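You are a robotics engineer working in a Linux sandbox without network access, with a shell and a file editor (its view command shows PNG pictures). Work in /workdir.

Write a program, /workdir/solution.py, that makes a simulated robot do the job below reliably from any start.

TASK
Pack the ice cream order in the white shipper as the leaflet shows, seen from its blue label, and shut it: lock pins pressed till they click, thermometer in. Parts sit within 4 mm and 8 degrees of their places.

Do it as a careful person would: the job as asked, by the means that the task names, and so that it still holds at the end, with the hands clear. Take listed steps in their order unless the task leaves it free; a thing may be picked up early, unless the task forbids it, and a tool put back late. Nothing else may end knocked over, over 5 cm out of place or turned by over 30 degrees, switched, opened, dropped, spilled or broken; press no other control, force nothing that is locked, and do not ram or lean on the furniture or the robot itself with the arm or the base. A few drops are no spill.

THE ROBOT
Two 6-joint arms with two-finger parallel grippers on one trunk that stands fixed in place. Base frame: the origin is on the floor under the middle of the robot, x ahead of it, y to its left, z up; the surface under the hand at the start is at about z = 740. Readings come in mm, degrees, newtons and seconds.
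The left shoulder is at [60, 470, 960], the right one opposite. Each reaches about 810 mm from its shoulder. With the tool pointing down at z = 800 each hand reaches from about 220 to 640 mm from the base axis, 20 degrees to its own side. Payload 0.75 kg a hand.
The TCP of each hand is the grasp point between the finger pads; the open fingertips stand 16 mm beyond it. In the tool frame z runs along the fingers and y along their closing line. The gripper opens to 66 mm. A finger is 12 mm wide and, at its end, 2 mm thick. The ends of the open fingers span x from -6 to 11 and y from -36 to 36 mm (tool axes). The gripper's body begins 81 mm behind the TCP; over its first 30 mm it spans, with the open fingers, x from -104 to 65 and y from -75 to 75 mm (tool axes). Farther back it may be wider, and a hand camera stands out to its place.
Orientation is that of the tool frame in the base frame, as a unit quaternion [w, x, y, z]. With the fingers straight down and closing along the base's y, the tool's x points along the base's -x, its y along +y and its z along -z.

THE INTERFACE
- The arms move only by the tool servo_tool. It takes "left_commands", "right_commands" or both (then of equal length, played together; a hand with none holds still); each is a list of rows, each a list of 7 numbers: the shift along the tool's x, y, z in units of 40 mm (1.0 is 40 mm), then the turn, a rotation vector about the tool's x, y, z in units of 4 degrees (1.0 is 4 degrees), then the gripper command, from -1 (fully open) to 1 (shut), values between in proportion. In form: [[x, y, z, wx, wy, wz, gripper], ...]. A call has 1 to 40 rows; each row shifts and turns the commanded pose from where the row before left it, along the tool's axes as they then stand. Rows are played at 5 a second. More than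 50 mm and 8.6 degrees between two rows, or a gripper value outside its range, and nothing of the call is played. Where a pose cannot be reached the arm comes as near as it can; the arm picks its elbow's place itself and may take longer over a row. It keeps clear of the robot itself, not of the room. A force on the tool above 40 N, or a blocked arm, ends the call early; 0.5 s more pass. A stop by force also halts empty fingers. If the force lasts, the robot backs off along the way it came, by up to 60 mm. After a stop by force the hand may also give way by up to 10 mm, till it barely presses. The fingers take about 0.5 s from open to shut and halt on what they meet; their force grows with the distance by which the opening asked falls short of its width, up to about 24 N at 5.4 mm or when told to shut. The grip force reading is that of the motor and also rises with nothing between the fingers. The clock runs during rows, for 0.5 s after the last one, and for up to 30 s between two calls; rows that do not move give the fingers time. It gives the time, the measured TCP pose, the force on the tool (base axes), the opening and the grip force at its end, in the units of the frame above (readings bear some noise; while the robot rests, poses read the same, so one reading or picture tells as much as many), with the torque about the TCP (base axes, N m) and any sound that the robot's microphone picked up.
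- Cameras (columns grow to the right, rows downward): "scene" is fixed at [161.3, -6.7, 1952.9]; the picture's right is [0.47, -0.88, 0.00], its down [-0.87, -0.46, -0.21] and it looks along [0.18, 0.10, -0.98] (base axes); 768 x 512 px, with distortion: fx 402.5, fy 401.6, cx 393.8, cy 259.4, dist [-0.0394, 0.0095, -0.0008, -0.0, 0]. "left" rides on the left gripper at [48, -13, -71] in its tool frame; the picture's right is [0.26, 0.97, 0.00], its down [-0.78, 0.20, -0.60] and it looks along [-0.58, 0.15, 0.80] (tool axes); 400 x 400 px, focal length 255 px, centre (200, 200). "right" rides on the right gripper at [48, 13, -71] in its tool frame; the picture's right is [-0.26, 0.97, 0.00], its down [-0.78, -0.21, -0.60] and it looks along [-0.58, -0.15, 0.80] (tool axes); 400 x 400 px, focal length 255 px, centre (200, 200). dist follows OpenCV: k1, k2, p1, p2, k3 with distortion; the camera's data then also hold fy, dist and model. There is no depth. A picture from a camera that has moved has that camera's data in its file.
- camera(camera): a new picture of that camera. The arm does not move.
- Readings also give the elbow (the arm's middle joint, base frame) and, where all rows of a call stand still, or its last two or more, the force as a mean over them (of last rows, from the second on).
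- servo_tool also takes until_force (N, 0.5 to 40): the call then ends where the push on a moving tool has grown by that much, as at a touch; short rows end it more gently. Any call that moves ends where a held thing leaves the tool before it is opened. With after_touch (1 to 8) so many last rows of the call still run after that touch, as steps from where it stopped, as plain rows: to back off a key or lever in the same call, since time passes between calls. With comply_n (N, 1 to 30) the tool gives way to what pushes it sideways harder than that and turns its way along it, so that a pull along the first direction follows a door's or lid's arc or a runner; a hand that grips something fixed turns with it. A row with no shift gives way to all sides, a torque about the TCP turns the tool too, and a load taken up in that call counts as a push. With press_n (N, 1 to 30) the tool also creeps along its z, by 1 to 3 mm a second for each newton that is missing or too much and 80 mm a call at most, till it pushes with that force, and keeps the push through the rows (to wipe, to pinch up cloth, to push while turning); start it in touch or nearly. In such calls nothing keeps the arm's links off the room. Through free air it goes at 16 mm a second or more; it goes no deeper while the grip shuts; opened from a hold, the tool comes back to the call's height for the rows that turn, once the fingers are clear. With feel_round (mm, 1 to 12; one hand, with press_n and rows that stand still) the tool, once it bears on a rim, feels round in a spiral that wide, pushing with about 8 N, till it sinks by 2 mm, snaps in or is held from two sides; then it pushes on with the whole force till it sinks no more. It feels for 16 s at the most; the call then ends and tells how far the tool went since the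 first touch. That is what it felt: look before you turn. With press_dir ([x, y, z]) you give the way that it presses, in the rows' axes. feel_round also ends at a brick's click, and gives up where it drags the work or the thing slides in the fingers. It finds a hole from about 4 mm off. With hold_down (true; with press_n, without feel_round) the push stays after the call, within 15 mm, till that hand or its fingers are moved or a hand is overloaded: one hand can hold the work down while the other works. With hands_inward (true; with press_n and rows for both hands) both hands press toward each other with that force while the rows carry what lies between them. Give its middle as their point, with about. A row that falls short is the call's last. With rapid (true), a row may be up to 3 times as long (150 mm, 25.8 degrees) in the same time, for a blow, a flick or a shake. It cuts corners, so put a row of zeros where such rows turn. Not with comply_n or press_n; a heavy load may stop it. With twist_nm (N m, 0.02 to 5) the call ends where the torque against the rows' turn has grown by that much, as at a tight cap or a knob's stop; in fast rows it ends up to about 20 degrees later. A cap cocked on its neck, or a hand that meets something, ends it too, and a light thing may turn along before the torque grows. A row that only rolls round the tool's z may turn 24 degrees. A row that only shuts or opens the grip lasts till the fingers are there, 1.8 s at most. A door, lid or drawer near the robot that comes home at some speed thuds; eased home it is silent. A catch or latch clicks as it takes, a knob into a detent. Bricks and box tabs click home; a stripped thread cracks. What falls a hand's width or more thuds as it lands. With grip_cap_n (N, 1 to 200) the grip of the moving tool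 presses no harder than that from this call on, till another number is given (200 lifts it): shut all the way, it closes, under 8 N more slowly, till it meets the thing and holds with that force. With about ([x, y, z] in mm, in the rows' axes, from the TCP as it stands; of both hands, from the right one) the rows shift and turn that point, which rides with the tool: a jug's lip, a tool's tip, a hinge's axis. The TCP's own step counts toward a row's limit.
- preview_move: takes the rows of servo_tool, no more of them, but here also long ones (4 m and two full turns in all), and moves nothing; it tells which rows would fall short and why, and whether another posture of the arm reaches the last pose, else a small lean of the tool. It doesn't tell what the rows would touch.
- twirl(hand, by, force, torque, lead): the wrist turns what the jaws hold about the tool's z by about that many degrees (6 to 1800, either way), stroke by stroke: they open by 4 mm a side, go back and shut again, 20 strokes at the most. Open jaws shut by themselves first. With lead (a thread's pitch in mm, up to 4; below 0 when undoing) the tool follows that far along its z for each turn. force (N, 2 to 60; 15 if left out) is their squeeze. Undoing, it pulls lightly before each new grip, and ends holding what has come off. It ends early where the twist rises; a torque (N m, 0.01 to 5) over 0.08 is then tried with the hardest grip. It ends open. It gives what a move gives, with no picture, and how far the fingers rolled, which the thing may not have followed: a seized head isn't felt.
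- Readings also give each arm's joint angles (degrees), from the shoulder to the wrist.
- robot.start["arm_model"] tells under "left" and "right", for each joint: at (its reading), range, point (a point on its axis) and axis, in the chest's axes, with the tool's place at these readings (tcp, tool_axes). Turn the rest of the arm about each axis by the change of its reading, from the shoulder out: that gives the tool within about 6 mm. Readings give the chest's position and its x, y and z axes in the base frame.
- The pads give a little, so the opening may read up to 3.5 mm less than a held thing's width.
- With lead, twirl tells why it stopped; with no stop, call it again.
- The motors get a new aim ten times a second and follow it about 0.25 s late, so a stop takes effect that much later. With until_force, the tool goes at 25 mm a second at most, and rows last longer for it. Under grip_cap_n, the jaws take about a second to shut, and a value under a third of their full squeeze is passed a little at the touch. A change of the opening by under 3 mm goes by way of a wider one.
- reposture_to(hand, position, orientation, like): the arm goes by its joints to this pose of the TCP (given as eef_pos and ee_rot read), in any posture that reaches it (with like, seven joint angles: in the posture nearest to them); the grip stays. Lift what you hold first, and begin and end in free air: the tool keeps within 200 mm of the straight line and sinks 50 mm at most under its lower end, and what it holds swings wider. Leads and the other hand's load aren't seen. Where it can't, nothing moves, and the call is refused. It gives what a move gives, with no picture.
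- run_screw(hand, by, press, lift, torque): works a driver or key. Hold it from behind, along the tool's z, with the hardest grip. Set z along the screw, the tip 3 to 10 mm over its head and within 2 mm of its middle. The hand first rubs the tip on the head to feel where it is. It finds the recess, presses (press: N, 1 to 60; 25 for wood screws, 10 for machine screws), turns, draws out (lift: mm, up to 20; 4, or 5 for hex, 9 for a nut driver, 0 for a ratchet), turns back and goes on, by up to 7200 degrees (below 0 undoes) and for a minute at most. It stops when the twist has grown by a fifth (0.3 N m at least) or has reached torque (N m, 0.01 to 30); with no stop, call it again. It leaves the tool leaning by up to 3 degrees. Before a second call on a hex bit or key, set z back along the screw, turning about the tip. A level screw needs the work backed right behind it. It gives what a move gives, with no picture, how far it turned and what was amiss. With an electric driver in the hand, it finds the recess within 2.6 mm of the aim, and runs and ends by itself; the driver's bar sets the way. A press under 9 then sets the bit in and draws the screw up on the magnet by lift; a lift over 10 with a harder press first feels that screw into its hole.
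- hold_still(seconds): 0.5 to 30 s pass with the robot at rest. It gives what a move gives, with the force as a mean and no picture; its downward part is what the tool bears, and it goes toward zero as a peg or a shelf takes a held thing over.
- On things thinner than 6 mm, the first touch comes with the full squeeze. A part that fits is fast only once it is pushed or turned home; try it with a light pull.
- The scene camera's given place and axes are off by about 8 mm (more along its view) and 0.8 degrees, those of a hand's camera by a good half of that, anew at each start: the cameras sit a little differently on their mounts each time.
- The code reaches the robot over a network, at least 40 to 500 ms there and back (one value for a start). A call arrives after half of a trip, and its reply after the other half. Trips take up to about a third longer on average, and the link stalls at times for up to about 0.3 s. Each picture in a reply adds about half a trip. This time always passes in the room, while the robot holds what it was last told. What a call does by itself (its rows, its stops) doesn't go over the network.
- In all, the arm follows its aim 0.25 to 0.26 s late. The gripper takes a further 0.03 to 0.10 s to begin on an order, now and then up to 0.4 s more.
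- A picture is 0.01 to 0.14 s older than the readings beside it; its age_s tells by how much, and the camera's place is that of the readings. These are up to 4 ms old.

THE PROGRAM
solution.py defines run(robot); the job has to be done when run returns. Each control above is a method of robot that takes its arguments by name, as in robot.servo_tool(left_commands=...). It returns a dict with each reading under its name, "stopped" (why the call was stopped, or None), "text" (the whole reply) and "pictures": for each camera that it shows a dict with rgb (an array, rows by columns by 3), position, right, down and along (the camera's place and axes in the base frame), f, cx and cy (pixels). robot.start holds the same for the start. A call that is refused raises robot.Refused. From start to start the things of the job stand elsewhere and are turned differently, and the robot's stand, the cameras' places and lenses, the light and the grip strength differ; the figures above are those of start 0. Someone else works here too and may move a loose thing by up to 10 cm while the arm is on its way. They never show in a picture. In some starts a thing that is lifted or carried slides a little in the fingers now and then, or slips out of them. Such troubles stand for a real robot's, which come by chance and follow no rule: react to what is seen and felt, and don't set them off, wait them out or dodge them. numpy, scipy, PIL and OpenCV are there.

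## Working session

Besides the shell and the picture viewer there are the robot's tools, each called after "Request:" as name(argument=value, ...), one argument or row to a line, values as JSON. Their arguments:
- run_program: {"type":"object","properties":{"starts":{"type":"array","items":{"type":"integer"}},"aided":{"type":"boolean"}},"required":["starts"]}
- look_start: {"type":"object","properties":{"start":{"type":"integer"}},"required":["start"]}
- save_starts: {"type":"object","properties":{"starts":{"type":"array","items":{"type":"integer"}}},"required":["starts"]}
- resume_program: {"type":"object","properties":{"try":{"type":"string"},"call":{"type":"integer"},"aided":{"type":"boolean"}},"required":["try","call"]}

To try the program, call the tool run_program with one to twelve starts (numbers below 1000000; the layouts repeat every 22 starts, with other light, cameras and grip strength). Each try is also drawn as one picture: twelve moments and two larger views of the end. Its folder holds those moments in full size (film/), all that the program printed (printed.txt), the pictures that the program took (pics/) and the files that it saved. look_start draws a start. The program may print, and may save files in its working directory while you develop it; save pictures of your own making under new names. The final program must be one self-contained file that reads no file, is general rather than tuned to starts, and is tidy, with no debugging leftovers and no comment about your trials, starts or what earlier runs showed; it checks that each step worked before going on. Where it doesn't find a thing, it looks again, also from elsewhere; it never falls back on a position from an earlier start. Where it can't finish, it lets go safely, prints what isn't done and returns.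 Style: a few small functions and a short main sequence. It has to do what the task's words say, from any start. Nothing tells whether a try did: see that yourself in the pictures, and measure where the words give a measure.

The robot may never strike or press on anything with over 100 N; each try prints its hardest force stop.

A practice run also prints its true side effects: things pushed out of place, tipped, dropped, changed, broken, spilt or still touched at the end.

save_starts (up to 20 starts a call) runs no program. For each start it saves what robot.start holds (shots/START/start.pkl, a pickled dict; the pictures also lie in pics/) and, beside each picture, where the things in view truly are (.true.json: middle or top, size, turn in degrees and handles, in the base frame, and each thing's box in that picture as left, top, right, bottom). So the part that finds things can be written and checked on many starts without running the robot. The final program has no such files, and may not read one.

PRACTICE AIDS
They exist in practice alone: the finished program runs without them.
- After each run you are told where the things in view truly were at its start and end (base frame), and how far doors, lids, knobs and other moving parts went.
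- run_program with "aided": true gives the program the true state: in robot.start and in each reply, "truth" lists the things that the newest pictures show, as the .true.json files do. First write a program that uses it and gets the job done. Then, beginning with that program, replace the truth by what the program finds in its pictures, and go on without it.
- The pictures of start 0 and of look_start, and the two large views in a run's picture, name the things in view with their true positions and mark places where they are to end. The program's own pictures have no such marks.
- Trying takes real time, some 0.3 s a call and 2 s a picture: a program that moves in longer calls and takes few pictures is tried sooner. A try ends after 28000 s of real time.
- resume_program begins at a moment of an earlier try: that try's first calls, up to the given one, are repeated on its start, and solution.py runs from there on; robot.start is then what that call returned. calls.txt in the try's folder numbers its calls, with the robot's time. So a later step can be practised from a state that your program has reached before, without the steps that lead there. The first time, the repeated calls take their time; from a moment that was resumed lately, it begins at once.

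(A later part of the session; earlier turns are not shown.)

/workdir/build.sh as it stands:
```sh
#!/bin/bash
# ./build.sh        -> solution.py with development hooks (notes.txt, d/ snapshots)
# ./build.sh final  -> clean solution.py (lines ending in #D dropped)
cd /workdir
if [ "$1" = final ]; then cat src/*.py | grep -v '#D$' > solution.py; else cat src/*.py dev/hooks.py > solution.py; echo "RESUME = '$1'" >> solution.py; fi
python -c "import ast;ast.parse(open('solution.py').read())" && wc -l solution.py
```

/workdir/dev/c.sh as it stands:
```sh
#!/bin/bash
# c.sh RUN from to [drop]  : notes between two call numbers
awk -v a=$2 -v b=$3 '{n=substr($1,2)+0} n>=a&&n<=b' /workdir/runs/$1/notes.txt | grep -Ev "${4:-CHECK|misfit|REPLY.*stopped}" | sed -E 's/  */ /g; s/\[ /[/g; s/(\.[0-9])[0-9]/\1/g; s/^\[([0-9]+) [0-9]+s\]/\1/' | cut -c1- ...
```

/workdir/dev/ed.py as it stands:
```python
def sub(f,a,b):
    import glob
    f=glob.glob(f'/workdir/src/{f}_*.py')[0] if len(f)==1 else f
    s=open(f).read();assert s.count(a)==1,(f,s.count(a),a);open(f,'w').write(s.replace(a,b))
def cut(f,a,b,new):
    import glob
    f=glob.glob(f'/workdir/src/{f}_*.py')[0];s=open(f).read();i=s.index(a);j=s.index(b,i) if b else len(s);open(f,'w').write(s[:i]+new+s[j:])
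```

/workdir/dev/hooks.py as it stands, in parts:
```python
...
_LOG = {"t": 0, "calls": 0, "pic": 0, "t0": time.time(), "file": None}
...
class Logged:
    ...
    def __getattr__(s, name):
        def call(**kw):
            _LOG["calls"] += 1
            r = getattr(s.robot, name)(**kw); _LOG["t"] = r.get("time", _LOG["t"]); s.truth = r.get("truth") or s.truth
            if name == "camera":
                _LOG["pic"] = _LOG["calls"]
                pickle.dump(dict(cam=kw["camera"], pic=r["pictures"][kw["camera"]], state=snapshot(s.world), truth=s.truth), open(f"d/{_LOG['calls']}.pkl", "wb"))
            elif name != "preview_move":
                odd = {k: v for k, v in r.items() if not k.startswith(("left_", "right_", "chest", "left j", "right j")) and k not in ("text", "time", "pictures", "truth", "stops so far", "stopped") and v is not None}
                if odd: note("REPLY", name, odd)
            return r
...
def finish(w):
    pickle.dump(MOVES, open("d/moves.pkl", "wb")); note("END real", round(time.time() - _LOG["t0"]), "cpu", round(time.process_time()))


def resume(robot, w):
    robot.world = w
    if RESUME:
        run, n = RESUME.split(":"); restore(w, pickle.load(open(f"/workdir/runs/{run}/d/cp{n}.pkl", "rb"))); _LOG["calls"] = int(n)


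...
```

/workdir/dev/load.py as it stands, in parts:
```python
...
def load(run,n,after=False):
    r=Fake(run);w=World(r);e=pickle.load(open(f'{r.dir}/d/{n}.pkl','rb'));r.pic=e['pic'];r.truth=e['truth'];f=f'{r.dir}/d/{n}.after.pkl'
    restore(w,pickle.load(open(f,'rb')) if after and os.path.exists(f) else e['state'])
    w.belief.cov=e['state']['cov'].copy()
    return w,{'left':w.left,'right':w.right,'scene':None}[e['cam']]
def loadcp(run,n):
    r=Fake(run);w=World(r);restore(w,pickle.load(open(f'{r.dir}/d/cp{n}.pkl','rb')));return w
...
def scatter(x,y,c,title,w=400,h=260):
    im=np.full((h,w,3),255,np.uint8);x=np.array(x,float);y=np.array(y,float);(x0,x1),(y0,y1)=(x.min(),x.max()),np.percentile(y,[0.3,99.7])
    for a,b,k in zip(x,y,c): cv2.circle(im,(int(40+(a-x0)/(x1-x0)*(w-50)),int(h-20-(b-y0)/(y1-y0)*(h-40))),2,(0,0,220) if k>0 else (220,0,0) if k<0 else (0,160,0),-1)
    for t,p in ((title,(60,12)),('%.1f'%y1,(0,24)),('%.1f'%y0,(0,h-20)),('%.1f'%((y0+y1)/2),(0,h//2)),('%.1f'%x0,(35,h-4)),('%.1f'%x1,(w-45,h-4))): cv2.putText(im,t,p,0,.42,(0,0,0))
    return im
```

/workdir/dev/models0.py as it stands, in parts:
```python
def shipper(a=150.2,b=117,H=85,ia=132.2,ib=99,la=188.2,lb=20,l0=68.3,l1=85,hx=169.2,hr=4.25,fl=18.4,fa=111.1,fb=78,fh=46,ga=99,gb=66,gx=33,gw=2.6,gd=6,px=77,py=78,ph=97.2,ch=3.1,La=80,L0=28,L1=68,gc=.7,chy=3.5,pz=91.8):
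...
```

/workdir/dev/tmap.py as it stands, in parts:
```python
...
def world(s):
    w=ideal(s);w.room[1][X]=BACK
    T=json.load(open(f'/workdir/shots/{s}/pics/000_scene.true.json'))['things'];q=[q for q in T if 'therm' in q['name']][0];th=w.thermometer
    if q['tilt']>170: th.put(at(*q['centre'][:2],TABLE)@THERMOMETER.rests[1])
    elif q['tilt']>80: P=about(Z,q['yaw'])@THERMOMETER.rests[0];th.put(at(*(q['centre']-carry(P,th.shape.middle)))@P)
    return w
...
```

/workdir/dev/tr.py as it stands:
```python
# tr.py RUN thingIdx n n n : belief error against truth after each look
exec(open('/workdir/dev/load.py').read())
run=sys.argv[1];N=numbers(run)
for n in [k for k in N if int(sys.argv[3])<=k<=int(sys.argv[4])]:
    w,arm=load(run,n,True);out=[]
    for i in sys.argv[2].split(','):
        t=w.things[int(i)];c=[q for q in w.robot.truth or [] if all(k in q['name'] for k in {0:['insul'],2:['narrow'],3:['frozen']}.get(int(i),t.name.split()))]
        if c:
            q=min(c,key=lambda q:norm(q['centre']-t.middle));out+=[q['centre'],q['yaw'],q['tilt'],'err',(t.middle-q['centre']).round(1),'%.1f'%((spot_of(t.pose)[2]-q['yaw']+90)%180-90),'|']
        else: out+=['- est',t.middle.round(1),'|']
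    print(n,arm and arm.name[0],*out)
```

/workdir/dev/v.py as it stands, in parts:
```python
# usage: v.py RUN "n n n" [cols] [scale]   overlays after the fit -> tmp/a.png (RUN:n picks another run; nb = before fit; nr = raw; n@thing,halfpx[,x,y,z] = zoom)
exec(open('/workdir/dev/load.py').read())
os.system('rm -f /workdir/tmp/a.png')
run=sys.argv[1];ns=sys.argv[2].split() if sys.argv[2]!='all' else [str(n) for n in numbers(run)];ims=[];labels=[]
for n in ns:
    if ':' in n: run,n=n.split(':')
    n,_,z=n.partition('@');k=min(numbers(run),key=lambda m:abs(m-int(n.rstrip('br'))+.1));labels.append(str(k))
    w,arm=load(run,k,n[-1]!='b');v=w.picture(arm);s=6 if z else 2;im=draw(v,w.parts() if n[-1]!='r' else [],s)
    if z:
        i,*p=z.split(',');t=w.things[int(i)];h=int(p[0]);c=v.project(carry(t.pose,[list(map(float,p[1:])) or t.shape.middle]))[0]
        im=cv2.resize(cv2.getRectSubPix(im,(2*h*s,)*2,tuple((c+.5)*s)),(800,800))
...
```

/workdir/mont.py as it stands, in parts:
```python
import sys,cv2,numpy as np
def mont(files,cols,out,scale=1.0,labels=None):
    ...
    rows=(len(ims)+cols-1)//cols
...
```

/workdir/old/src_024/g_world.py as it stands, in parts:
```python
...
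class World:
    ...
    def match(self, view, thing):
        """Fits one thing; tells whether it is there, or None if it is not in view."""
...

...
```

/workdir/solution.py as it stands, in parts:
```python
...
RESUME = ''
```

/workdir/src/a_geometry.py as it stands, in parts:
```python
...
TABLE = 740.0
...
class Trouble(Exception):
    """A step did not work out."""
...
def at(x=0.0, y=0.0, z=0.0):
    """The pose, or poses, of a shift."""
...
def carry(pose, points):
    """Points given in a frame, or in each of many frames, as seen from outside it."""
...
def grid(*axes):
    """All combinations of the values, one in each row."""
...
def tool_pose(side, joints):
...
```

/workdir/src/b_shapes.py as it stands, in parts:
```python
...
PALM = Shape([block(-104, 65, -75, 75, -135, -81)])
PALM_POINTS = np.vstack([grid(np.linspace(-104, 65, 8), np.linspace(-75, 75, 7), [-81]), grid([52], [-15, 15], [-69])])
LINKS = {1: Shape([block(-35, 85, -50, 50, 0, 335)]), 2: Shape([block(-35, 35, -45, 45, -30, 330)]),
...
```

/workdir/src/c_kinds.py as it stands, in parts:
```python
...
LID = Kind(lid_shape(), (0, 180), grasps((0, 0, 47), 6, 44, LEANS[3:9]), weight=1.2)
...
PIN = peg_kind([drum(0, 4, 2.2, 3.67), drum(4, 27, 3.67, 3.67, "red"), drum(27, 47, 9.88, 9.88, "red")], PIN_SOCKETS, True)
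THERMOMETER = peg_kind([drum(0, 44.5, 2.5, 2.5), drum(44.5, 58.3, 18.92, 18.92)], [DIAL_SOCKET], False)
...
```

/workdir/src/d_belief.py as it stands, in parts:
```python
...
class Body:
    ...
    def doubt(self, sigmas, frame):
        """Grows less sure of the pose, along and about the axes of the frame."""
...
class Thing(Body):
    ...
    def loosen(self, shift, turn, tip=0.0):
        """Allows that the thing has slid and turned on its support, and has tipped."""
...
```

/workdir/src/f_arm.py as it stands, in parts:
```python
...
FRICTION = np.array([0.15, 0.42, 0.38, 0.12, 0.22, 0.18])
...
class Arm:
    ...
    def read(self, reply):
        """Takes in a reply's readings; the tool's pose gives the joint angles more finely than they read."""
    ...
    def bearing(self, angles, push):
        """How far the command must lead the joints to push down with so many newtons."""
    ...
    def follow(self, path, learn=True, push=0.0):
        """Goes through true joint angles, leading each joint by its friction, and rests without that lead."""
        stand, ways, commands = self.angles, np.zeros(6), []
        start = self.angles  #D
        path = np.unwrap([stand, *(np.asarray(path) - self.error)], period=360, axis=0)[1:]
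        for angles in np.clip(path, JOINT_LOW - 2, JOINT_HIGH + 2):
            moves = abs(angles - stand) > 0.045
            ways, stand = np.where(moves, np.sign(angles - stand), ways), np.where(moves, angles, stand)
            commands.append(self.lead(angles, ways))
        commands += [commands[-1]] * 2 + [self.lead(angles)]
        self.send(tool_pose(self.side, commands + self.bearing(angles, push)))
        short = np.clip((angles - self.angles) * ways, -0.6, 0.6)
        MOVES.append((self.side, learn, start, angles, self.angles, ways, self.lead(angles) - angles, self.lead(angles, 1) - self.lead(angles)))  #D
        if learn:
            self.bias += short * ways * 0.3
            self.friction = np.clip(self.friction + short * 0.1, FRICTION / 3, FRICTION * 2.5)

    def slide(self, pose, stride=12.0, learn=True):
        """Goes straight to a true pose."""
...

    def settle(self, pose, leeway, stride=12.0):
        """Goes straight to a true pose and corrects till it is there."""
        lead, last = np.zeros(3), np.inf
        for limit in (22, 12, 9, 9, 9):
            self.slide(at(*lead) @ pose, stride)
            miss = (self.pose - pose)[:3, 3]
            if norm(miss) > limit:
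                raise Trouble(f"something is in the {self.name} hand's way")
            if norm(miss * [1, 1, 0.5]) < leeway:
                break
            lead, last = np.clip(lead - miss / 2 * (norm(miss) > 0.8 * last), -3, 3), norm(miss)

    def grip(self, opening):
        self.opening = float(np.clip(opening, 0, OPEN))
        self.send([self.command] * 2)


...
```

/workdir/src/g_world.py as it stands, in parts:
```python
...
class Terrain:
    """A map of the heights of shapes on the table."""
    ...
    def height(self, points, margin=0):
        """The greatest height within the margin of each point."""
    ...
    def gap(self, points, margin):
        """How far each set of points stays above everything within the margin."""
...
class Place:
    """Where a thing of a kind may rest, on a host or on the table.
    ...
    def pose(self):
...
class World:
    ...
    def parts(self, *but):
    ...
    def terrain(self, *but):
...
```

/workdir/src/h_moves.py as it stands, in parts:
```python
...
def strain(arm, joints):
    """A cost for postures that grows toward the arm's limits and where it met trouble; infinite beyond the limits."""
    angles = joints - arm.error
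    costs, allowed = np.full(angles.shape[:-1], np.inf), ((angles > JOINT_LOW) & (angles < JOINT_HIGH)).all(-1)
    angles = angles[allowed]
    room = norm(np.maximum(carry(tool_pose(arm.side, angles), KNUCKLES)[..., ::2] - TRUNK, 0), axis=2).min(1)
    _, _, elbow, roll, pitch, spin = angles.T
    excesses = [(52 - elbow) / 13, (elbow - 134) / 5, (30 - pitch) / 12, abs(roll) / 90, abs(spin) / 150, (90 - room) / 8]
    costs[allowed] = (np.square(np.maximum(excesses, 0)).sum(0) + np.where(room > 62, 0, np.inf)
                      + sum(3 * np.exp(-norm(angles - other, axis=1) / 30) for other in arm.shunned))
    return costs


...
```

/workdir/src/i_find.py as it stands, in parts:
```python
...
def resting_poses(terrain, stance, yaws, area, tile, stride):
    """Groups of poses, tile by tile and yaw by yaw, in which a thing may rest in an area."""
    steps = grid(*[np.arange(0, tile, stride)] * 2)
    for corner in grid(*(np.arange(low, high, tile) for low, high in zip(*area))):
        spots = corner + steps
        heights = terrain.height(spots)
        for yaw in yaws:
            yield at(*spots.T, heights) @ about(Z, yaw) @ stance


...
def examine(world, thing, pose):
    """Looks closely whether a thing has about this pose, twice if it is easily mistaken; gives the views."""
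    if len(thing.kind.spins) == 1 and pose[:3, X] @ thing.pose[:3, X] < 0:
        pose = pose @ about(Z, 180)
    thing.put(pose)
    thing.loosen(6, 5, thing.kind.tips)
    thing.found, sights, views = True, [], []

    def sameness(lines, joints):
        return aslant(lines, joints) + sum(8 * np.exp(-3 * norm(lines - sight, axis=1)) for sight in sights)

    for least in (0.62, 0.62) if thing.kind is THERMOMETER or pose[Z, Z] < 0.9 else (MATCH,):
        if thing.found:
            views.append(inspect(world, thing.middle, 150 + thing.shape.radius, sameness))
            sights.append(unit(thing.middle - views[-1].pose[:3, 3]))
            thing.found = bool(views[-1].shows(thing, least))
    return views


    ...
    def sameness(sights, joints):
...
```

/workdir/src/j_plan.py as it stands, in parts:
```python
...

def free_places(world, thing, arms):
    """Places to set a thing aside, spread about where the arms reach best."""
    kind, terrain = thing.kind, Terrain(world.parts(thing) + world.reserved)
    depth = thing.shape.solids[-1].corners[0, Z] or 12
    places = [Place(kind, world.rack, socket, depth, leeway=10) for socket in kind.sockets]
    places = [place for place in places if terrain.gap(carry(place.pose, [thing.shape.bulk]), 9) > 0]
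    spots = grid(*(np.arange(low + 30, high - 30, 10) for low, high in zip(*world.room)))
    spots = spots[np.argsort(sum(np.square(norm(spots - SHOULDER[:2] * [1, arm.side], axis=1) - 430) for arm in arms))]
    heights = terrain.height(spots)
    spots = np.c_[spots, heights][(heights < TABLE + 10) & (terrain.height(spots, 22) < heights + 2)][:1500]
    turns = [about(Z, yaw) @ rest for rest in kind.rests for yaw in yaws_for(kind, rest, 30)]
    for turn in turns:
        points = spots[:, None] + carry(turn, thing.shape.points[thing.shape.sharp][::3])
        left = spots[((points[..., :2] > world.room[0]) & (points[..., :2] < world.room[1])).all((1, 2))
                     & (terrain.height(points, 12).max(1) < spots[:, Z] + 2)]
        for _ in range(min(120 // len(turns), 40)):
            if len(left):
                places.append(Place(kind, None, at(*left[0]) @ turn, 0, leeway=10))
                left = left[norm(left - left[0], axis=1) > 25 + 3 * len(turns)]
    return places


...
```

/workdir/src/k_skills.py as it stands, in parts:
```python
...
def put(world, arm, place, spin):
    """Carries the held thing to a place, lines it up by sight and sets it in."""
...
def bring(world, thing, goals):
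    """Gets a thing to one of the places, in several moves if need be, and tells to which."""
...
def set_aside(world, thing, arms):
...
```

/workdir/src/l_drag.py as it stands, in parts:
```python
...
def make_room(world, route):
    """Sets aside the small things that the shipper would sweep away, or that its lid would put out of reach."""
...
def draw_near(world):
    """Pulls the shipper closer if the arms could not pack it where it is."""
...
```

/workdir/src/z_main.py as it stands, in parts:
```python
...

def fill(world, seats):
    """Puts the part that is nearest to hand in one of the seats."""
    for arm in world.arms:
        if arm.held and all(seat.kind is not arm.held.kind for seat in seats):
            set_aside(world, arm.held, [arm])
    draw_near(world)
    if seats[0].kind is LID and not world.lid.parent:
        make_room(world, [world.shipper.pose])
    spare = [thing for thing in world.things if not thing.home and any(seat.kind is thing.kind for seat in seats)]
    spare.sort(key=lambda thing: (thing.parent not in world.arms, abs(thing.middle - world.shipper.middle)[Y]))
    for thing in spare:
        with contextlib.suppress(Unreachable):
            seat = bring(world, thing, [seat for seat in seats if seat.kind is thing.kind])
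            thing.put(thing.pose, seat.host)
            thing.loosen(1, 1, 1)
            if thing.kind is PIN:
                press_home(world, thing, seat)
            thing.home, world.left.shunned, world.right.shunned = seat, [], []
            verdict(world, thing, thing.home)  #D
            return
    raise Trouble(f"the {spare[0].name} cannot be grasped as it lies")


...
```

View /workdir/tmp/a.png

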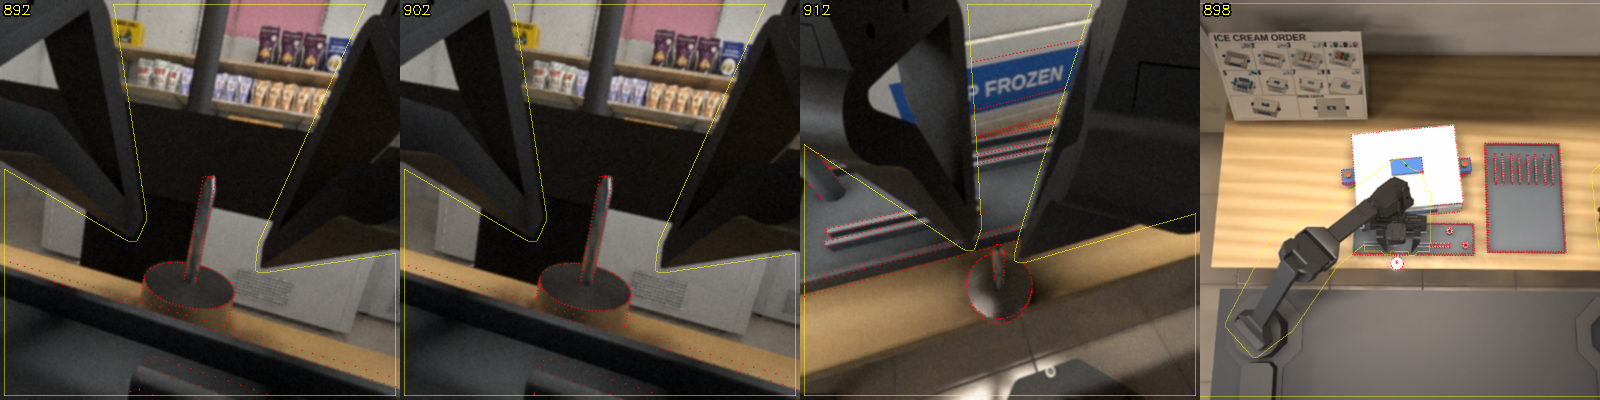

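```bash
cd /workdir && dev/c.sh 027_start46 280 300 "CHECK|misfit|lower" 16 | cut -c1-130; echo; dev/c.sh 027_start46 378 392 "CHECK|misfit|lower|look" 16; dev/c.sh 027_start46 478 490 "CHECK|misfit|lower|look" 8; python dev/tr.py 027_start46 17,18 40 860 2>/dev/null | awk '{k=int($6/6)" "int($7/6)} k!=p{print} {p=k}' | head -20;  dev/c.sh 027_start46 835 862 "CHECK|misfit|lower" 22; python dev/v.py 027_start46 "48@17,100 387@17,60 389@17,100 478@18,60 480@18,100 837@17,100 847@17,60 848@17,150" 4 1 2>&1 | head -3
```

```text
280 look S dira2:85 brtr3:56 sh0:87 li1:97 icbr7:88 icbr10:91 icbr8:95 icbr9:88 shdi5:88 stcu11:79 picu16:92 chcu13:65 lodi4:88 pi
280 plan pistachio cup right 5.2 start 0.0 42
282 look R sh0:83 brtr3:73 icbr8:89 icbr7:90 picu15:95 icbr10:46! icbr9:80 lopi18:52!
284 look R sh0:88 icbr7:95 picu15:90 icbr8:92 brtr3:65 icbr10:41! icbr9:28!
285 at grasp [0.9 0.2 0.0 -0.0 0.2 0.0] [40. 31. 98. 1. 41. -1.]
287 gripped 52.6
288 REPLY servo_tool {'stopped in row 7 (right hand)': 'the held thing left the tool; the commanded pose is now the measured one'}
289 MISHAP the right arm did not get there (stopped in row 7 (right hand): the held thing left the tool; the commanded pose is now
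294 look S sh0:88 dira2:83 brtr3:63 li1:97 shdi5:88 lodi4:92 icbr7:82 picu16:89 chcu13:59 shdi6:93 th19:71 icbr8:88 chcu14:85 stcu
294 STOCK pistachio cup False 0
296 look R brtr3:74 icbr9:83 picu15:87 icbr7:96 icbr8:98 lopi18:95 sh0:60 icbr10:58 dira2:100
296 plan pistachio cup right 6.4 start 0.5 42
298 look R brtr3:78 icbr10:93 icbr9:76 picu15:93 chcu14:78 icbr7:67 icbr8:58 picu16:98 stcu11:90
300 look R icbr10:94 picu15:90 icbr9:96 brtr3:79 icbr8:61 icbr7:71 picu16:85 chcu14:97

378 MISHAP the chocolate cup has moved
379 STOCK chocolate cup False 1
385 candidates chocolate cup (0.5, array([488., 13., 766.]), 1.0) (0.3, array([491., -1., 765.]), 0.1) (0.1, array([384., 35., 774.]), 1.0)
387 STOCK lock pin True 3
389 plan chocolate cup left 4.1 start 1.5 1
478 STOCK lock pin True 3
480 plan strawberry cup right 5.5 start 0.0 41
485 at grasp [-0.3 -0.2 0.7 0.0 0.0 -0.0] [16. 16. 127. 1. 37. -3.]
487 gripped 52.6
488 stop [348.7 -102.2 748. 0. 0. 0. ] 5.5 5.5
41 r - est [ 0.   0.  23.5] | - est [ 0.   0.  23.5] |
47 r - est [382.6  10.3 778.7] | - est [ 0.   0.  23.5] |
113 None [386.0, 20.0, 763.0] 44.0 0 err [-2.4 -8.6 13.9] -53.3 | [386.0, 20.0, 763.0] 44.0 0 err [  3.8 -45.8  -0.4] -51.4 |
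152 None - est [383.4  11.2 776.9] | - est [389.6 -25.9 762.6] |
248 l - est [383.7  12.1 776.8] | - est [390.  -24.9 762.6] |
294 None [386.0, 20.0, 763.0] 44.0 0 err [-2.2 -7.8 13.8] -53.3 | [386.0, 20.0, 763.0] 44.0 0 err [  4.1 -44.9  -0.5] -51.1 |
298 r - est [383.8  12.2 776.8] | - est [390.  -24.9 762.6] |
300 r [386.0, 20.0, 763.0] 44.0 0 err [-2.2 -7.8 13.8] -53.4 | [386.0, 20.0, 763.0] 44.0 0 err [  4.  -44.9  -0.4] -52.5 |
352 None - est [383.8  12.3 776.8] | - est [390.  -24.5 762.5] |
389 l - est [384.7  22.6 776.3] | - est [389.8 -24.6 762.5] |
480 l - est [393.7  25.7 775.4] | - est [389.5 -24.6 762.6] |
482 r [386.0, 20.0, 763.0] 44.0 0 err [ 7.7  5.7 12.4] -54.4 | [387.0, -24.0, 763.0] -87.0 0 err [ 2.5 -0.6 -0.4] 74.9 |
500 r - est [393.2  24.8 774. ] | - est [389.5 -24.7 762.5] |
599 r [386.0, 20.0, 763.0] 44.0 0 err [ 7.2  4.9 11. ] -53.8 | [386.0, 20.0, 763.0] 44.0 0 err [  3.5 -44.6  -0.5] -55.5 |
607 r - est [393.2  24.9 774. ] | - est [389.5 -24.7 762.5] |
619 l [386.0, 20.0, 763.0] 44.0 0 err [ 7.2  4.9 11. ] -53.8 | [386.0, 20.0, 763.0] 44.0 0 err [  3.5 -44.6  -0.5] -55.5 |
655 None - est [393.3  24.9 774. ] | - est [389.6 -24.6 762.5] |
668 r [386.0, 20.0, 763.0] 44.0 0 err [ 7.3  4.9 11. ] -53.9 | [386.0, 20.0, 763.0] 44.0 0 err [  3.6 -44.7  -0.5] -55.5 |
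677 r - est [393.3  24.9 774. ] | - est [389.6 -24.7 762.5] |
811 l [386.0, 20.0, 763.0] 44.0 0 err [-0.8  0.8 10.4] -53.9 | [387.0, -24.0, 763.0] -87.0 0 err [ 2.6 -0.7 -0.5] 75.6 |
836 wiggled [-2.2 -0.1 27.5 -0.2 0.4 -0.2]
842 wiggled [-0.5 0.6 12.4 0.1 0.4 -0.0]
847 look R li1:96 lopi17:46! sh0:96
847 found in hand 20 [-3.5 -0.1 8.8 0.3 6.7 -0.1 ]
848 look L li1:99 sh0:99 lopi17:97
850 look R li1:97 lopi17:94 sh0:97
851 look L li1:99 sh0:99 lopi17:91
854 over [0.3 0.8 0.9 0.1 0.0 0.0] in hand [-3.1 -0.0 10.0 1.5 5.1 -0.3] [-3. 21. 97. 29. 62. -100.]
```

View /workdir/tmp/a.png

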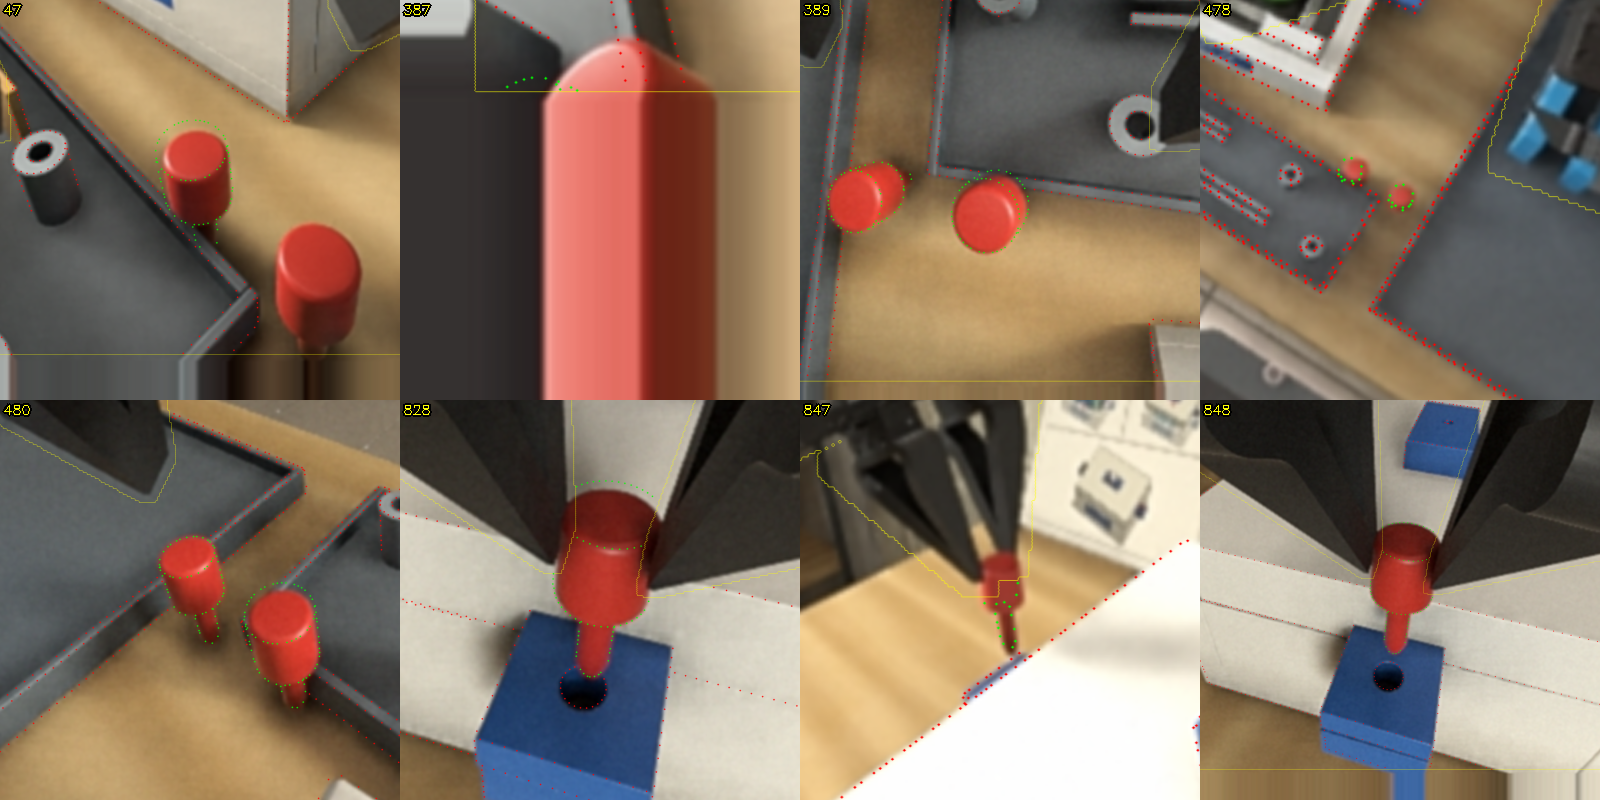

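```bash
cd /workdir && cat > tmp/m.py <<'E'
import re,glob,numpy as np
for key in ('at grasp','over'):
    A=[]
    for f in glob.glob('/workdir/runs/02[57]_*/notes.txt'):
        L=open(f).read().split('\n');prev=0
        for l in L:
            m=re.match(r'\[(\d+) \d+s\] (.*)',l)
            if not m: continue
            n=int(m[1])
            if m[2].startswith(key):
                v=[float(x) for x in re.findall(r'-?\d+\.\d*',m[2])];A.append([n-prev]+v[:3]+v[-6:])
            if m[2].startswith('look'): prev=n
    A=np.array(A);print(key,len(A),'iters',np.bincount(A[:,0].astype(int))[:9]);print(np.percentile(abs(A[:,1:4]),[50,90,97,99,100],axis=0).T.round(2))
    print(A[(A[:,0]>=5)&(np.linalg.norm(A[:,1:3],axis=1)>1.3)].round(1)[:14].tolist())
E
python tmp/m.py
```

```text
at grasp 333 iters [  0 123 100  47  18  45]
[[0.47 1.13 2.02 3.3  3.83]
 [0.42 0.95 1.51 2.08 2.51]
 [0.65 1.55 2.1  3.2  4.71]]
[[5.0, 1.0, -1.1, 1.0, 45.0, 21.0, 121.0, 14.0, 32.0, -57.0], [5.0, -3.1, 1.5, -2.8, 66.0, 66.0, 38.0, 9.0, 36.0, -14.0], [5.0, 2.3, 1.2, 2.4, 70.0, 67.0, 33.0, -12.0, 36.0, 17.0], [5.0, -1.4, -0.6, -4.7, 29.0, 51.0, 54.0, -4.0, 65.0, 26.0], [5.0, 2.2, -2.3, 1.3, 56.0, 38.0, 87.0, 11.0, 47.0, -41.0], [5.0, 2.0, -1.4, 0.2, 67.0, 68.0, 36.0, -10.0, 31.0, 13.0], [5.0, 1.3, -0.8, 1.4, 36.0, 35.0, 89.0, -31.0, 35.0, 59.0], [5.0, -1.6, 0.1, -2.2, 70.0, 64.0, 41.0, -19.0, 25.0, 23.0], [5.0, 0.2, -1.6, 0.6, 62.0, 57.0, 51.0, -3.0, 41.0, 6.0], [5.0, -1.3, -0.5, -0.0, 41.0, 48.0, 65.0, -0.0, 67.0, 1.0], [5.0, 3.8, -0.9, 3.2, 47.0, 63.0, 40.0, -36.0, 54.0, 63.0], [5.0, 0.4, 2.5, -0.5, 57.0, 52.0, 56.0, 2.0, 41.0, -3.0], [5.0, 3.3, -1.6, 2.8, 58.0, 52.0, 57.0, -0.0, 40.0, -2.0], [5.0, 0.4, -1.7, 1.2, 56.0, 52.0, 55.0, 21.0, 50.0, -43.0]]
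over 371 iters [  0 177  72  44  31  47]
[[0.43 1.21 1.92 2.75 3.56]
 [0.45 1.17 1.97 2.4  3.48]
 [0.71 1.95 3.05 5.14 8.8 ]]
[[5.0, -2.4, -0.1, -5.2, 54.0, 63.0, 29.0, -2.0, 58.0, 4.0], [5.0, 0.9, -1.3, 1.7, 42.0, 45.0, 66.0, -3.0, 29.0, 5.0], [5.0, 0.6, 2.4, -0.8, 49.0, 54.0, 33.0, 22.0, 72.0, -50.0], [5.0, -1.3, 0.4, -2.6, 38.0, 52.0, 38.0, 8.0, 83.0, -48.0], [5.0, -2.6, 3.0, -7.3, 49.0, 56.0, 32.0, 23.0, 73.0, -51.0], [5.0, 3.6, -0.3, -0.4, 19.0, 47.0, 56.0, 53.0, 63.0, -85.0], [5.0, 1.1, 2.1, 1.1, 28.0, 56.0, 41.0, -5.0, 86.0, -55.0], [5.0, -0.4, -2.0, 2.8, 27.0, 36.0, 75.0, 3.0, 59.0, -13.0], [5.0, -3.2, -1.5, 5.6, 47.0, 64.0, 26.0, -8.0, 46.0, 14.0], [5.0, 1.2, 2.0, 0.7, -0.0, 22.0, 95.0, 23.0, 63.0, -94.0], [5.0, -0.0, 1.4, -8.8, -0.0, 56.0, 32.0, 30.0, 89.0, -82.0], [5.0, 3.6, -2.8, 3.4, 9.0, 22.0, 102.0, 16.0, 39.0, -40.0], [5.0, -1.4, 1.0, 1.7, 9.0, 14.0, 102.0, -14.0, 36.0, 27.0], [5.0, 1.6, 0.2, 3.9, -9.0, 30.0, 81.0, 24.0, 70.0, -101.0]]
```

```bash
cd /workdir && cat > tmp/m.py <<'E'
exec(open('/workdir/dev/load.py').read())
R=[];k=0
for f in sorted(glob.glob('/workdir/runs/02[57]_*/d/moves.pkl')):
    M=pickle.load(open(f,'rb'));run=[]
    for m in M:
        side,learn,start,goal,got,ways,lead,fr=m
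        small=learn and norm((tool_pose(side,goal)-tool_pose(side,start))[:3,3])<7
        if small: run.append(m);R.append(np.stack([goal-start,got-start,ways,lead,fr,goal]))
        else:
            if len(run)==4 and k<60:
                k+=1
                if k%8==0:
                  print(run[0][3].round())
                  for side,learn,start,goal,got,ways,lead,fr in run: print('  want',(goal-start)[[0,1,2,4]].round(2),'did',(got-start)[[0,1,2,4]].round(2),'cmd',(goal-start+lead+ways*fr)[[0,1,2,4]].round(2),(tool_pose(side,got)-tool_pose(side,goal))[:3,3].round(1))
            run=[]
R=np.array(R);pickle.dump(R,open('tmp/small.pkl','wb'))
ims=[scatter(np.clip(R[:,0,j],-1.2,1.2),R[:,1,j],R[:,2,j],'joint %d did vs want'%j) for j in range(6)]
mont(ims,3,'tmp/a.png',1,['']*6)
E
python tmp/m.py | head -50
```

```text
[ 48.  60.  44. -38.  51.  64.]
  want [ 0.1   0.35 -0.61  0.25] did [ 0.01  0.43 -0.84  0.36] cmd [ 0.04  0.24 -1.92  0.54] [ 1.1 -0.7  0.5]
  want [ 0.16 -0.1   0.31 -0.13] did [ 0.02 -0.5   1.06 -0.59] cmd [ 0.14 -3.14 -0.3  -0.22] [ 0.6 -1.6  0.5]
  want [ 0.18  0.57 -1.06  0.6 ] did [ 0.18  0.01 -0.11  0.21] cmd [ 0.22  0.5  -2.4   0.93] [-0.9 -0.9  0.8]
  want [-0.05  0.72 -1.24  0.45] did [-0.06  0.89 -0.87  0.23] cmd [-0.19  0.88 -2.82  0.94] [-1.  -0.7 -4.2]
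[ 38.  38.  72. -10.  68.  88.]
  want [ 0.1  -0.2   0.29 -0.02] did [ 0.04 -0.25  0.8  -0.53] cmd [ 0.08 -2.85  0.03  0.41] [-0.4  0.9 -2.1]
  want [ 0.09  0.06 -0.75  0.74] did [ 0.06 -0.02 -0.83  0.9 ] cmd [ 0.09 -0.28 -2.04  1.38] [0.1 0.2 1.1]
  want [ 0.03  0.12  0.23 -0.35] did [-0.    0.    0.82 -0.7 ] cmd [-0.02 -0.19 -0.21 -0.17] [-1.1  1.3 -1.8]
  want [ 0.04  0.2  -0.91  0.59] did [ 0.05  0.06 -0.71  0.3 ] cmd [-0.01 -0.07 -2.28  1.23] [ 0.1 -0.2  0.3]
[  3.  24.  90.  11.  65. -90.]
  want [-0.11  0.4  -0.58  0.01] did [-0.07  0.34 -0.85  0.05] cmd [-0.21  0.21 -2.46  0.88] [ 1.4 -1.5  2. ]
  want [-0.13 -0.    0.57 -0.26] did [-0.06  0.03  1.   -0.22] cmd [-0.25 -1.26  0.24  0.4 ] [-2.7 -0.  -2.4]
  want [-0.04  0.14 -1.06  0.41] did [ 0.    0.33 -1.47  0.72] cmd [-0.11 -0.03 -2.93  1.49] [ 0.9 -1.2  0.6]
  want [-0.04 -0.19  0.41 -0.31] did [-0.11 -0.22  0.7  -0.48] cmd [-0.12 -2.58 -0.01  0.27] [-0.9 -0.1 -1. ]
[ 24.  22.  91. -19.  41.  48.]
  want [-0.28 -0.12  0.9  -1.31] did [-0.43 -0.06  0.6  -1.18] cmd [-0.56 -2.98  0.52 -1.46] [1.5 0.9 1.2]
  want [ 0.15 -0.06  0.25 -0.16] did [ 0.15  0.01  0.01 -0.38] cmd [ 0.3  -2.95 -0.01 -0.37] [ 1.5 -1.1  1.1]
  want [-0.03 -0.19  0.55  0.05] did [-0.05 -0.23  0.86  0.05] cmd [-0.06 -3.1   0.38  0.25] [-1.4  0.8 -1.6]
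  want [ 0.05  0.18 -0.76  0.29] did [ 0.09  0.2  -0.68  0.19] cmd [ 0.2   0.13 -2.3   0.49] [-0.  -0.  -0.4]
[ 16.  40.  57.   6.  83. -62.]
  want [-0.3   0.35 -1.34  0.5 ] did [-0.1   0.31 -0.71 -0.04] cmd [-0.04 -0.01 -2.47  0.59] [-1.4 -2.1 -2.9]
  want [-0.19  0.4   0.05 -0.45] did [-0.08  0.07  0.77 -0.71] cmd [-0.    0.05  0.47 -1.21] [-1.9  0.1 -0.7]
  want [-0.08  0.35 -0.71  0.28] did [ 0.    0.67 -0.54  0.16] cmd [ 0.05  0.14 -2.19  0.64] [-0.8 -0.6 -3.8]
  want [-0.13 -0.31 -0.55  0.49] did [-0.01 -1.18 -0.11  0.29] cmd [-0.03 -3.8  -2.1   0.89] [-0.8 -1.   5.9]
[ 33.  42.  59.  19.  63. -63.]
  want [ 0.04  0.36  0.59 -0.96] did [ 0.01  0.08  1.04 -1.15] cmd [-0.18 -1.72  2.24 -1.57] [-0.8  0.6  0.4]
  want [ 0.04  0.28 -0.46  0.18] did [-0.02  0.12 -0.59  0.34] cmd [-0.18 -1.69 -0.    0.17] [0.5 0.3 2.3]
  want [ 0.08  0.19  0.29 -0.35] did [ 0.13  0.06  0.72 -0.62] cmd [-0.01 -1.71  1.79 -0.92] [-0.9  0.1 -1. ]
  want [-0.08  0.19 -0.73  0.52] did [-0.03  0.23 -0.95  0.76] cmd [-0.44 -1.66 -0.3   0.5 ] [-0.3 -0.5  0.7]
[ 30.  28. 108.  13.  42. -69.]
  want [ 0.09 -0.12  0.71 -0.57] did [ 0.01  0.    0.08 -0.59] cmd [ 0.33 -2.16  0.4  -0.93] [ 4.  -1.7  1.6]
  want [ 0.12 -0.29  1.19 -0.36] did [ 0.16 -0.19  1.11 -0.55] cmd [ 0.4  -2.37  1.12 -0.71] [ 0.8 -0.4 -0.4]
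  want [-0.04 -0.1   0.09  0.19] did [ 0.01 -0.2   0.3   0.09] cmd [ 0.05 -2.22  0.05  0.3 ] [-0.9  0.4 -0.1]
  want [-0.08  0.24 -0.61  0.35] did [-0.18  0.37 -0.39  0.42] cmd [-0.15  0.4  -1.47  0.51] [-1.5  1.7 -1.8]
```

View /workdir/tmp/a.png

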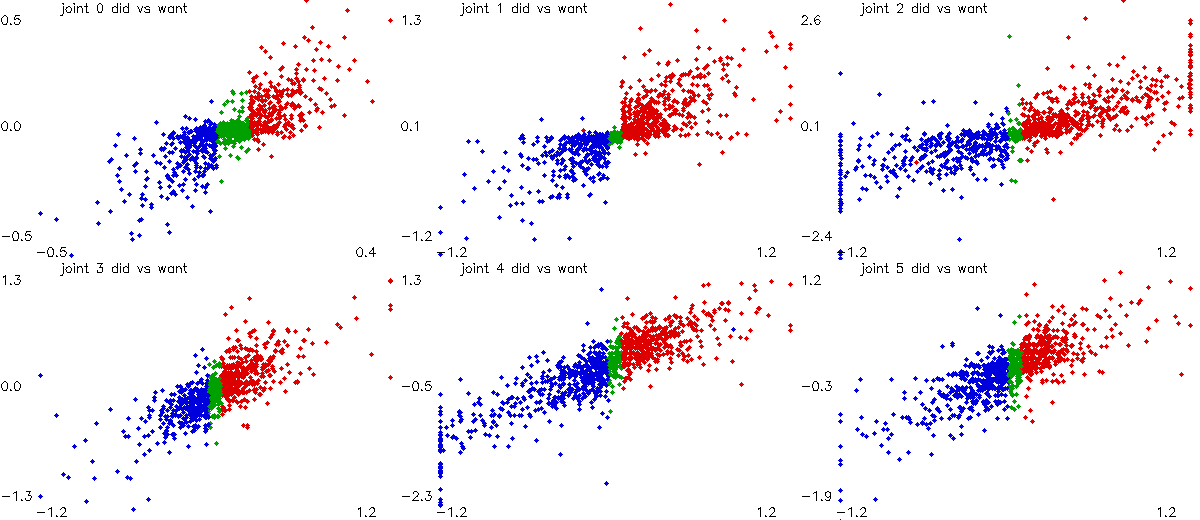

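```bash
cd /workdir && cat > tmp/m.py <<'E'
exec(open('/workdir/dev/load.py').read())
w=loadcp('027_start45',55);S=[]
for f in sorted(glob.glob('/workdir/runs/02[57]_*/d/moves.pkl')):
    M=pickle.load(open(f,'rb'))
    for a in w.arms:
        fric=FRICTION.copy();seq=[]
        for side,learn,start,goal,got,ways,lead,fr in M:
            if side!=a.side: continue
            lever=0.65*np.sin(np.radians(goal[1]+11))+0.43*np.sin(np.radians(goal[1]+goal[2]));b=a.bearing(goal,1)
            s1=(fr[1]-fric[1])/0.65;wt=max((s1-1.45*abs(lever))/b[1],0) if lever>0.1 else 0
            sag=b*wt+[0,1.45*lever,0.35,0,0,0];dist=norm((tool_pose(side,goal)-tool_pose(side,start))[:3,3])
            if learn:
                tau=goal+lead+ways*fr-got  # command beyond where it ended
                seq.append(np.stack([tau+sag-ways*[0,0.65*s1,0,0,0,0],ways,got-start,np.full(6,dist),goal-start,goal]))
                fric=np.clip(fric+np.clip((goal-got)*ways,-.6,.6)*.1,FRICTION/3,FRICTION*2.5)
        S.append(np.array(seq))
pickle.dump(S,open('tmp/seq.pkl','wb'))
E
python tmp/m.py; cat > tmp/m2.py <<'E'
import pickle,numpy as np
np.set_printoptions(precision=3,suppress=True,linewidth=170)
S=pickle.load(open('/workdir/tmp/seq.pkl','rb'));F=np.array([0.15, 0.42, 0.38, 0.12, 0.22, 0.18])
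def run(gb,gf,sb,sf,back=0,show=False):
    E=[];W=[];Fr=[];L=[]
    for seq in S:
        b=np.zeros(6);f=F.copy()
        for tau,ways,did,dist,want,goal in seq:
            small=dist[0]<7
            if not small: f=f+(F-f)*back
            short=(tau-b-ways*f)*ways;ok=(abs(did)>0.08)&(ways!=0)
            short=np.where(ok,short,np.maximum(short,0));short=np.clip(np.minimum(short,abs(want)) if small else short,-.6,.6)
            (E if small else L).append(short);Fr.append(f)
            b=b+short*ways*(sb if small else gb);f=np.clip(f+short*(sf if small else gf),F/3,F*2.5)
    print(gb,gf,sb,sf,back,np.sqrt(np.mean(np.square(E),0)),np.mean(E,0),'large',np.sqrt(np.mean(np.square(L),0))[:3],np.mean(L,0)[:3])
for p in [(.3,.1,.3,.1),(.3,.2,.3,.2),(.3,.3,.3,.3),(.5,.1,.5,.1),(.3,0,.3,0),(.3,0,.3,.2),(.3,0,.3,.3,.3),(.5,0,.3,.2,.2),(.15,.05,.3,.2,.1),(.2,.2,.2,.2)]: run(*p)
E
python tmp/m2.py
```

```text
0.3 0.1 0.3 0.1 0 [0.073 0.212 0.295 0.162 0.219 0.193] [ 0.016  0.034  0.049 -0.008 -0.028  0.001] large [0.126 0.27  0.349] [-0.008 -0.01  -0.002]
0.3 0.2 0.3 0.2 0 [0.072 0.214 0.295 0.162 0.222 0.196] [ 0.014  0.03   0.044 -0.007 -0.029 -0.006] large [0.128 0.273 0.352] [-0.009 -0.012 -0.005]
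0.3 0.3 0.3 0.3 0 [0.071 0.217 0.298 0.163 0.225 0.2  ] [ 0.012  0.026  0.04  -0.006 -0.029 -0.01 ] large [0.131 0.276 0.355] [-0.01  -0.014 -0.008]
0.5 0.1 0.5 0.1 0 [0.07  0.198 0.278 0.158 0.223 0.19 ] [ 0.008  0.007  0.007 -0.029 -0.056 -0.021] large [0.13  0.274 0.35 ] [-0.008 -0.006  0.005]
0.3 0 0.3 0 0 [0.068 0.21  0.3   0.16  0.22  0.197] [ 0.011  0.002  0.08   0.018 -0.006  0.   ] large [0.133 0.277 0.349] [-0.021 -0.067  0.018]
0.3 0 0.3 0.2 0 [0.071 0.211 0.299 0.162 0.219 0.197] [ 0.003  0.004  0.028  0.005 -0.005  0.   ] large [0.135 0.28  0.352] [-0.027 -0.065 -0.024]
0.3 0 0.3 0.3 0.3 [0.067 0.208 0.297 0.159 0.217 0.196] [ 0.008 -0.002  0.064  0.014 -0.007 -0.002] large [0.133 0.276 0.348] [-0.022 -0.066  0.012]
0.5 0 0.3 0.2 0.2 [0.066 0.203 0.285 0.153 0.217 0.192] [ 0.003 -0.015  0.041  0.    -0.022 -0.016] large [0.137 0.278 0.349] [-0.025 -0.068  0.014]
0.15 0.05 0.3 0.2 0.1 [0.07  0.216 0.303 0.167 0.221 0.201] [ 0.013  0.019  0.07   0.016 -0.001  0.007] large [0.128 0.273 0.35 ] [-0.017 -0.048  0.002]
0.2 0.2 0.2 0.2 0 [0.074 0.222 0.305 0.168 0.223 0.202] [ 0.017  0.041  0.061  0.003 -0.016  0.004] large [0.127 0.273 0.352] [-0.009 -0.013 -0.007]
```

```bash
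cd /workdir && python - <<'E'
import sys; sys.path.insert(0,'dev')
from ed import *
cut('f','    def settle(self','    def grip(self','''    def settle(self, pose, leeway, stride=12.0):
        """Goes straight to a true pose and corrects till it is there; a miss that lasts is met by aiming beyond."""
        lead = last = np.zeros(3)
        for tries, limit in enumerate((22, 12, 9, 9, 9, 9, 9, 9, 9)):
            self.slide(at(*lead) @ pose, stride)
            miss = (self.pose - pose)[:3, 3]
            if norm(miss) > limit:
                raise Trouble(f"something is in the {self.name} hand's way")
            if norm(miss * [1, 1, 0.5]) < leeway * max(1, tries / 5):
                break
            lead, last = np.clip(lead - miss / 2, -3, 3) if miss @ last > 0.7 * last @ last else lead / 2, miss

''')
sub('f','self.bias += short * ways * 0.3','self.bias += short * ways * 0.4')
sub('h','''    excesses = [(52 - elbow) / 13, (elbow - 134) / 5, (30 - pitch) / 12, abs(roll) / 90, abs(spin) / 150, (90 - room) / 8]
''','''    excesses = [(52 - elbow) / 13, (37 - elbow) / 4, (elbow - 134) / 5, (30 - pitch) / 12,
                abs(roll) / 90, abs(spin) / 150, (90 - room) / 8]
''')
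sub('b','''PALM_POINTS = np.vstack([grid(np.linspace(-104, 65, 8), np.linspace(-75, 75, 7), [-81]), grid([52], [-15, 15], [-69])])''',
'''PALM_POINTS = np.vstack([grid(np.linspace(-104, 65, 8), np.linspace(-75, 75, 7), [-81]), grid([52], [-15, 15], [-69]),
                         grid([-104, 65], np.linspace(-75, 75, 7), [-112]), grid([-45, 45], [-45, 0, 45], [-150, -190])])''')
sub('i','''        heights = terrain.height(spots)
''','''        heights = terrain.height(spots[:, None] + grid([-3, 3], [-3, 3])).min(1)
''')
cut('i','    thing.put(pose)\n    thing.loosen(6, 5','    def sameness(lines','''    tricky = thing.kind in (PIN, THERMOMETER) or pose[Z, Z] < 0.9
    thing.put(pose)
    thing.loosen(6, 5, thing.kind.tips)
    thing.doubt([0, 0, 4 * tricky, 0, 0, 0], np.eye(4))
    thing.found, sights, views = True, [], []

''')
sub('i','(0.62, 0.62) if thing.kind is THERMOMETER or pose[Z, Z] < 0.9 else','(0.62, 0.62) if tricky else')
E
grep -n "tricky" src/i_find.py
```

```text
61:    tricky = thing.kind in (PIN, THERMOMETER) or pose[Z, Z] < 0.9
64:    thing.doubt([0, 0, 4 * tricky, 0, 0, 0], np.eye(4))
70:    for least in (0.62, 0.62) if tricky else (MATCH,):
```

```bash
cd /workdir && python - <<'E'
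import sys; sys.path.insert(0,'dev')
from ed import *
sub('z','''def fill(world, seats):''','''def secure_pins(world):
    """Puts pins that balance on their tips right beside a tray into the rack's sockets, lest a nudge topple them."""
    for pin in world.pins:
        tip = pin.pose[:3, 3]
        if pin.pose[Z, Z] > 0.9 and tip[Z] < TABLE + 4 < world.terrain(pin).height(tip, 10):
            if sockets := free_sockets(world, pin):
                with contextlib.suppress(Unreachable):
                    bring(world, pin, sockets)


def fill(world, seats):''')
sub('z','''    draw_near(world)
''','''    if not world.lid.parent:
        secure_pins(world)
    draw_near(world)
''')
sub('j','''def free_places(world, thing, arms):
    """Places to set a thing aside, spread about where the arms reach best."""
    kind, terrain = thing.kind, Terrain(world.parts(thing) + world.reserved)
    depth = thing.shape.solids[-1].corners[0, Z] or 12
    places = [Place(kind, world.rack, socket, depth, leeway=10) for socket in kind.sockets]
    places = [place for place in places if terrain.gap(carry(place.pose, [thing.shape.bulk]), 9) > 0]
''','''def free_sockets(world, thing):
    """The places in the rack that are free for a thing."""
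    terrain, depth = Terrain(world.parts(thing)), thing.shape.solids[-1].corners[0, Z] or 12
    places = [Place(thing.kind, world.rack, socket, depth, leeway=10) for socket in thing.kind.sockets]
    return [place for place in places if terrain.gap(carry(place.pose, [thing.shape.bulk]), 9) > 0]


def free_places(world, thing, arms):
    """Places to set a thing aside, spread about where the arms reach best."""
    kind, terrain, places = thing.kind, Terrain(world.parts(thing) + world.reserved), free_sockets(world, thing)
''')
sub('dev/hooks.py','''            _LOG["calls"] += 1
''','''            _LOG["calls"] += 1
            if RESUME.count(":") == 2 and _LOG["calls"] > int(RESUME.split(":")[2]): finish(s.world); raise RuntimeError("dev stop")
''')
sub('dev/hooks.py','run, n = RESUME.split(":");','run, n = RESUME.split(":")[:2];')
E
sed -n '/^def fill/,/^def advance/p' src/z_main.py | head -12; ./build.sh 027_start45:55:150
```

```text
def fill(world, seats):
    """Puts the part that is nearest to hand in one of the seats."""
    for arm in world.arms:
        if arm.held and all(seat.kind is not arm.held.kind for seat in seats):
            set_aside(world, arm.held, [arm])
    if not world.lid.parent:
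        secure_pins(world)
    draw_near(world)
    if seats[0].kind is LID and not world.lid.parent:
        make_room(world, [world.shipper.pose])
    spare = [thing for thing in world.things if not thing.home and any(seat.kind is thing.kind for seat in seats)]
    spare.sort(key=lambda thing: (thing.parent not in world.arms, abs(thing.middle - world.shipper.middle)[Y]))
2141 solution.py
```

```bash
cd /workdir && python - <<'E'
import sys; sys.path.insert(0,'dev')
from ed import *
cut('z','def fill(world, seats):','    spare = [thing','''def prepare(world, kinds):
    """Makes ready to pack things of these kinds."""
    for arm in world.arms:
        if arm.held and arm.held.kind not in kinds:
            set_aside(world, arm.held, [arm])
    if not (world.left.held or world.right.held or world.lid.parent):
        secure_pins(world)
    draw_near(world)
    if LID in kinds and not world.lid.parent:
        make_room(world, [world.shipper.pose])


def fill(world, seats):
    """Puts the part that is nearest to hand in one of the seats."""
    kinds = [seat.kind for seat in seats]
    prepare(world, kinds)
''')
sub('z','''if not thing.home and any(seat.kind is thing.kind for seat in seats)]
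    spare.sort''','''if not thing.home and thing.kind in kinds]
    spare.sort''')
E
./build.sh 027_start45:55:150
```

```text
2147 solution.py
```

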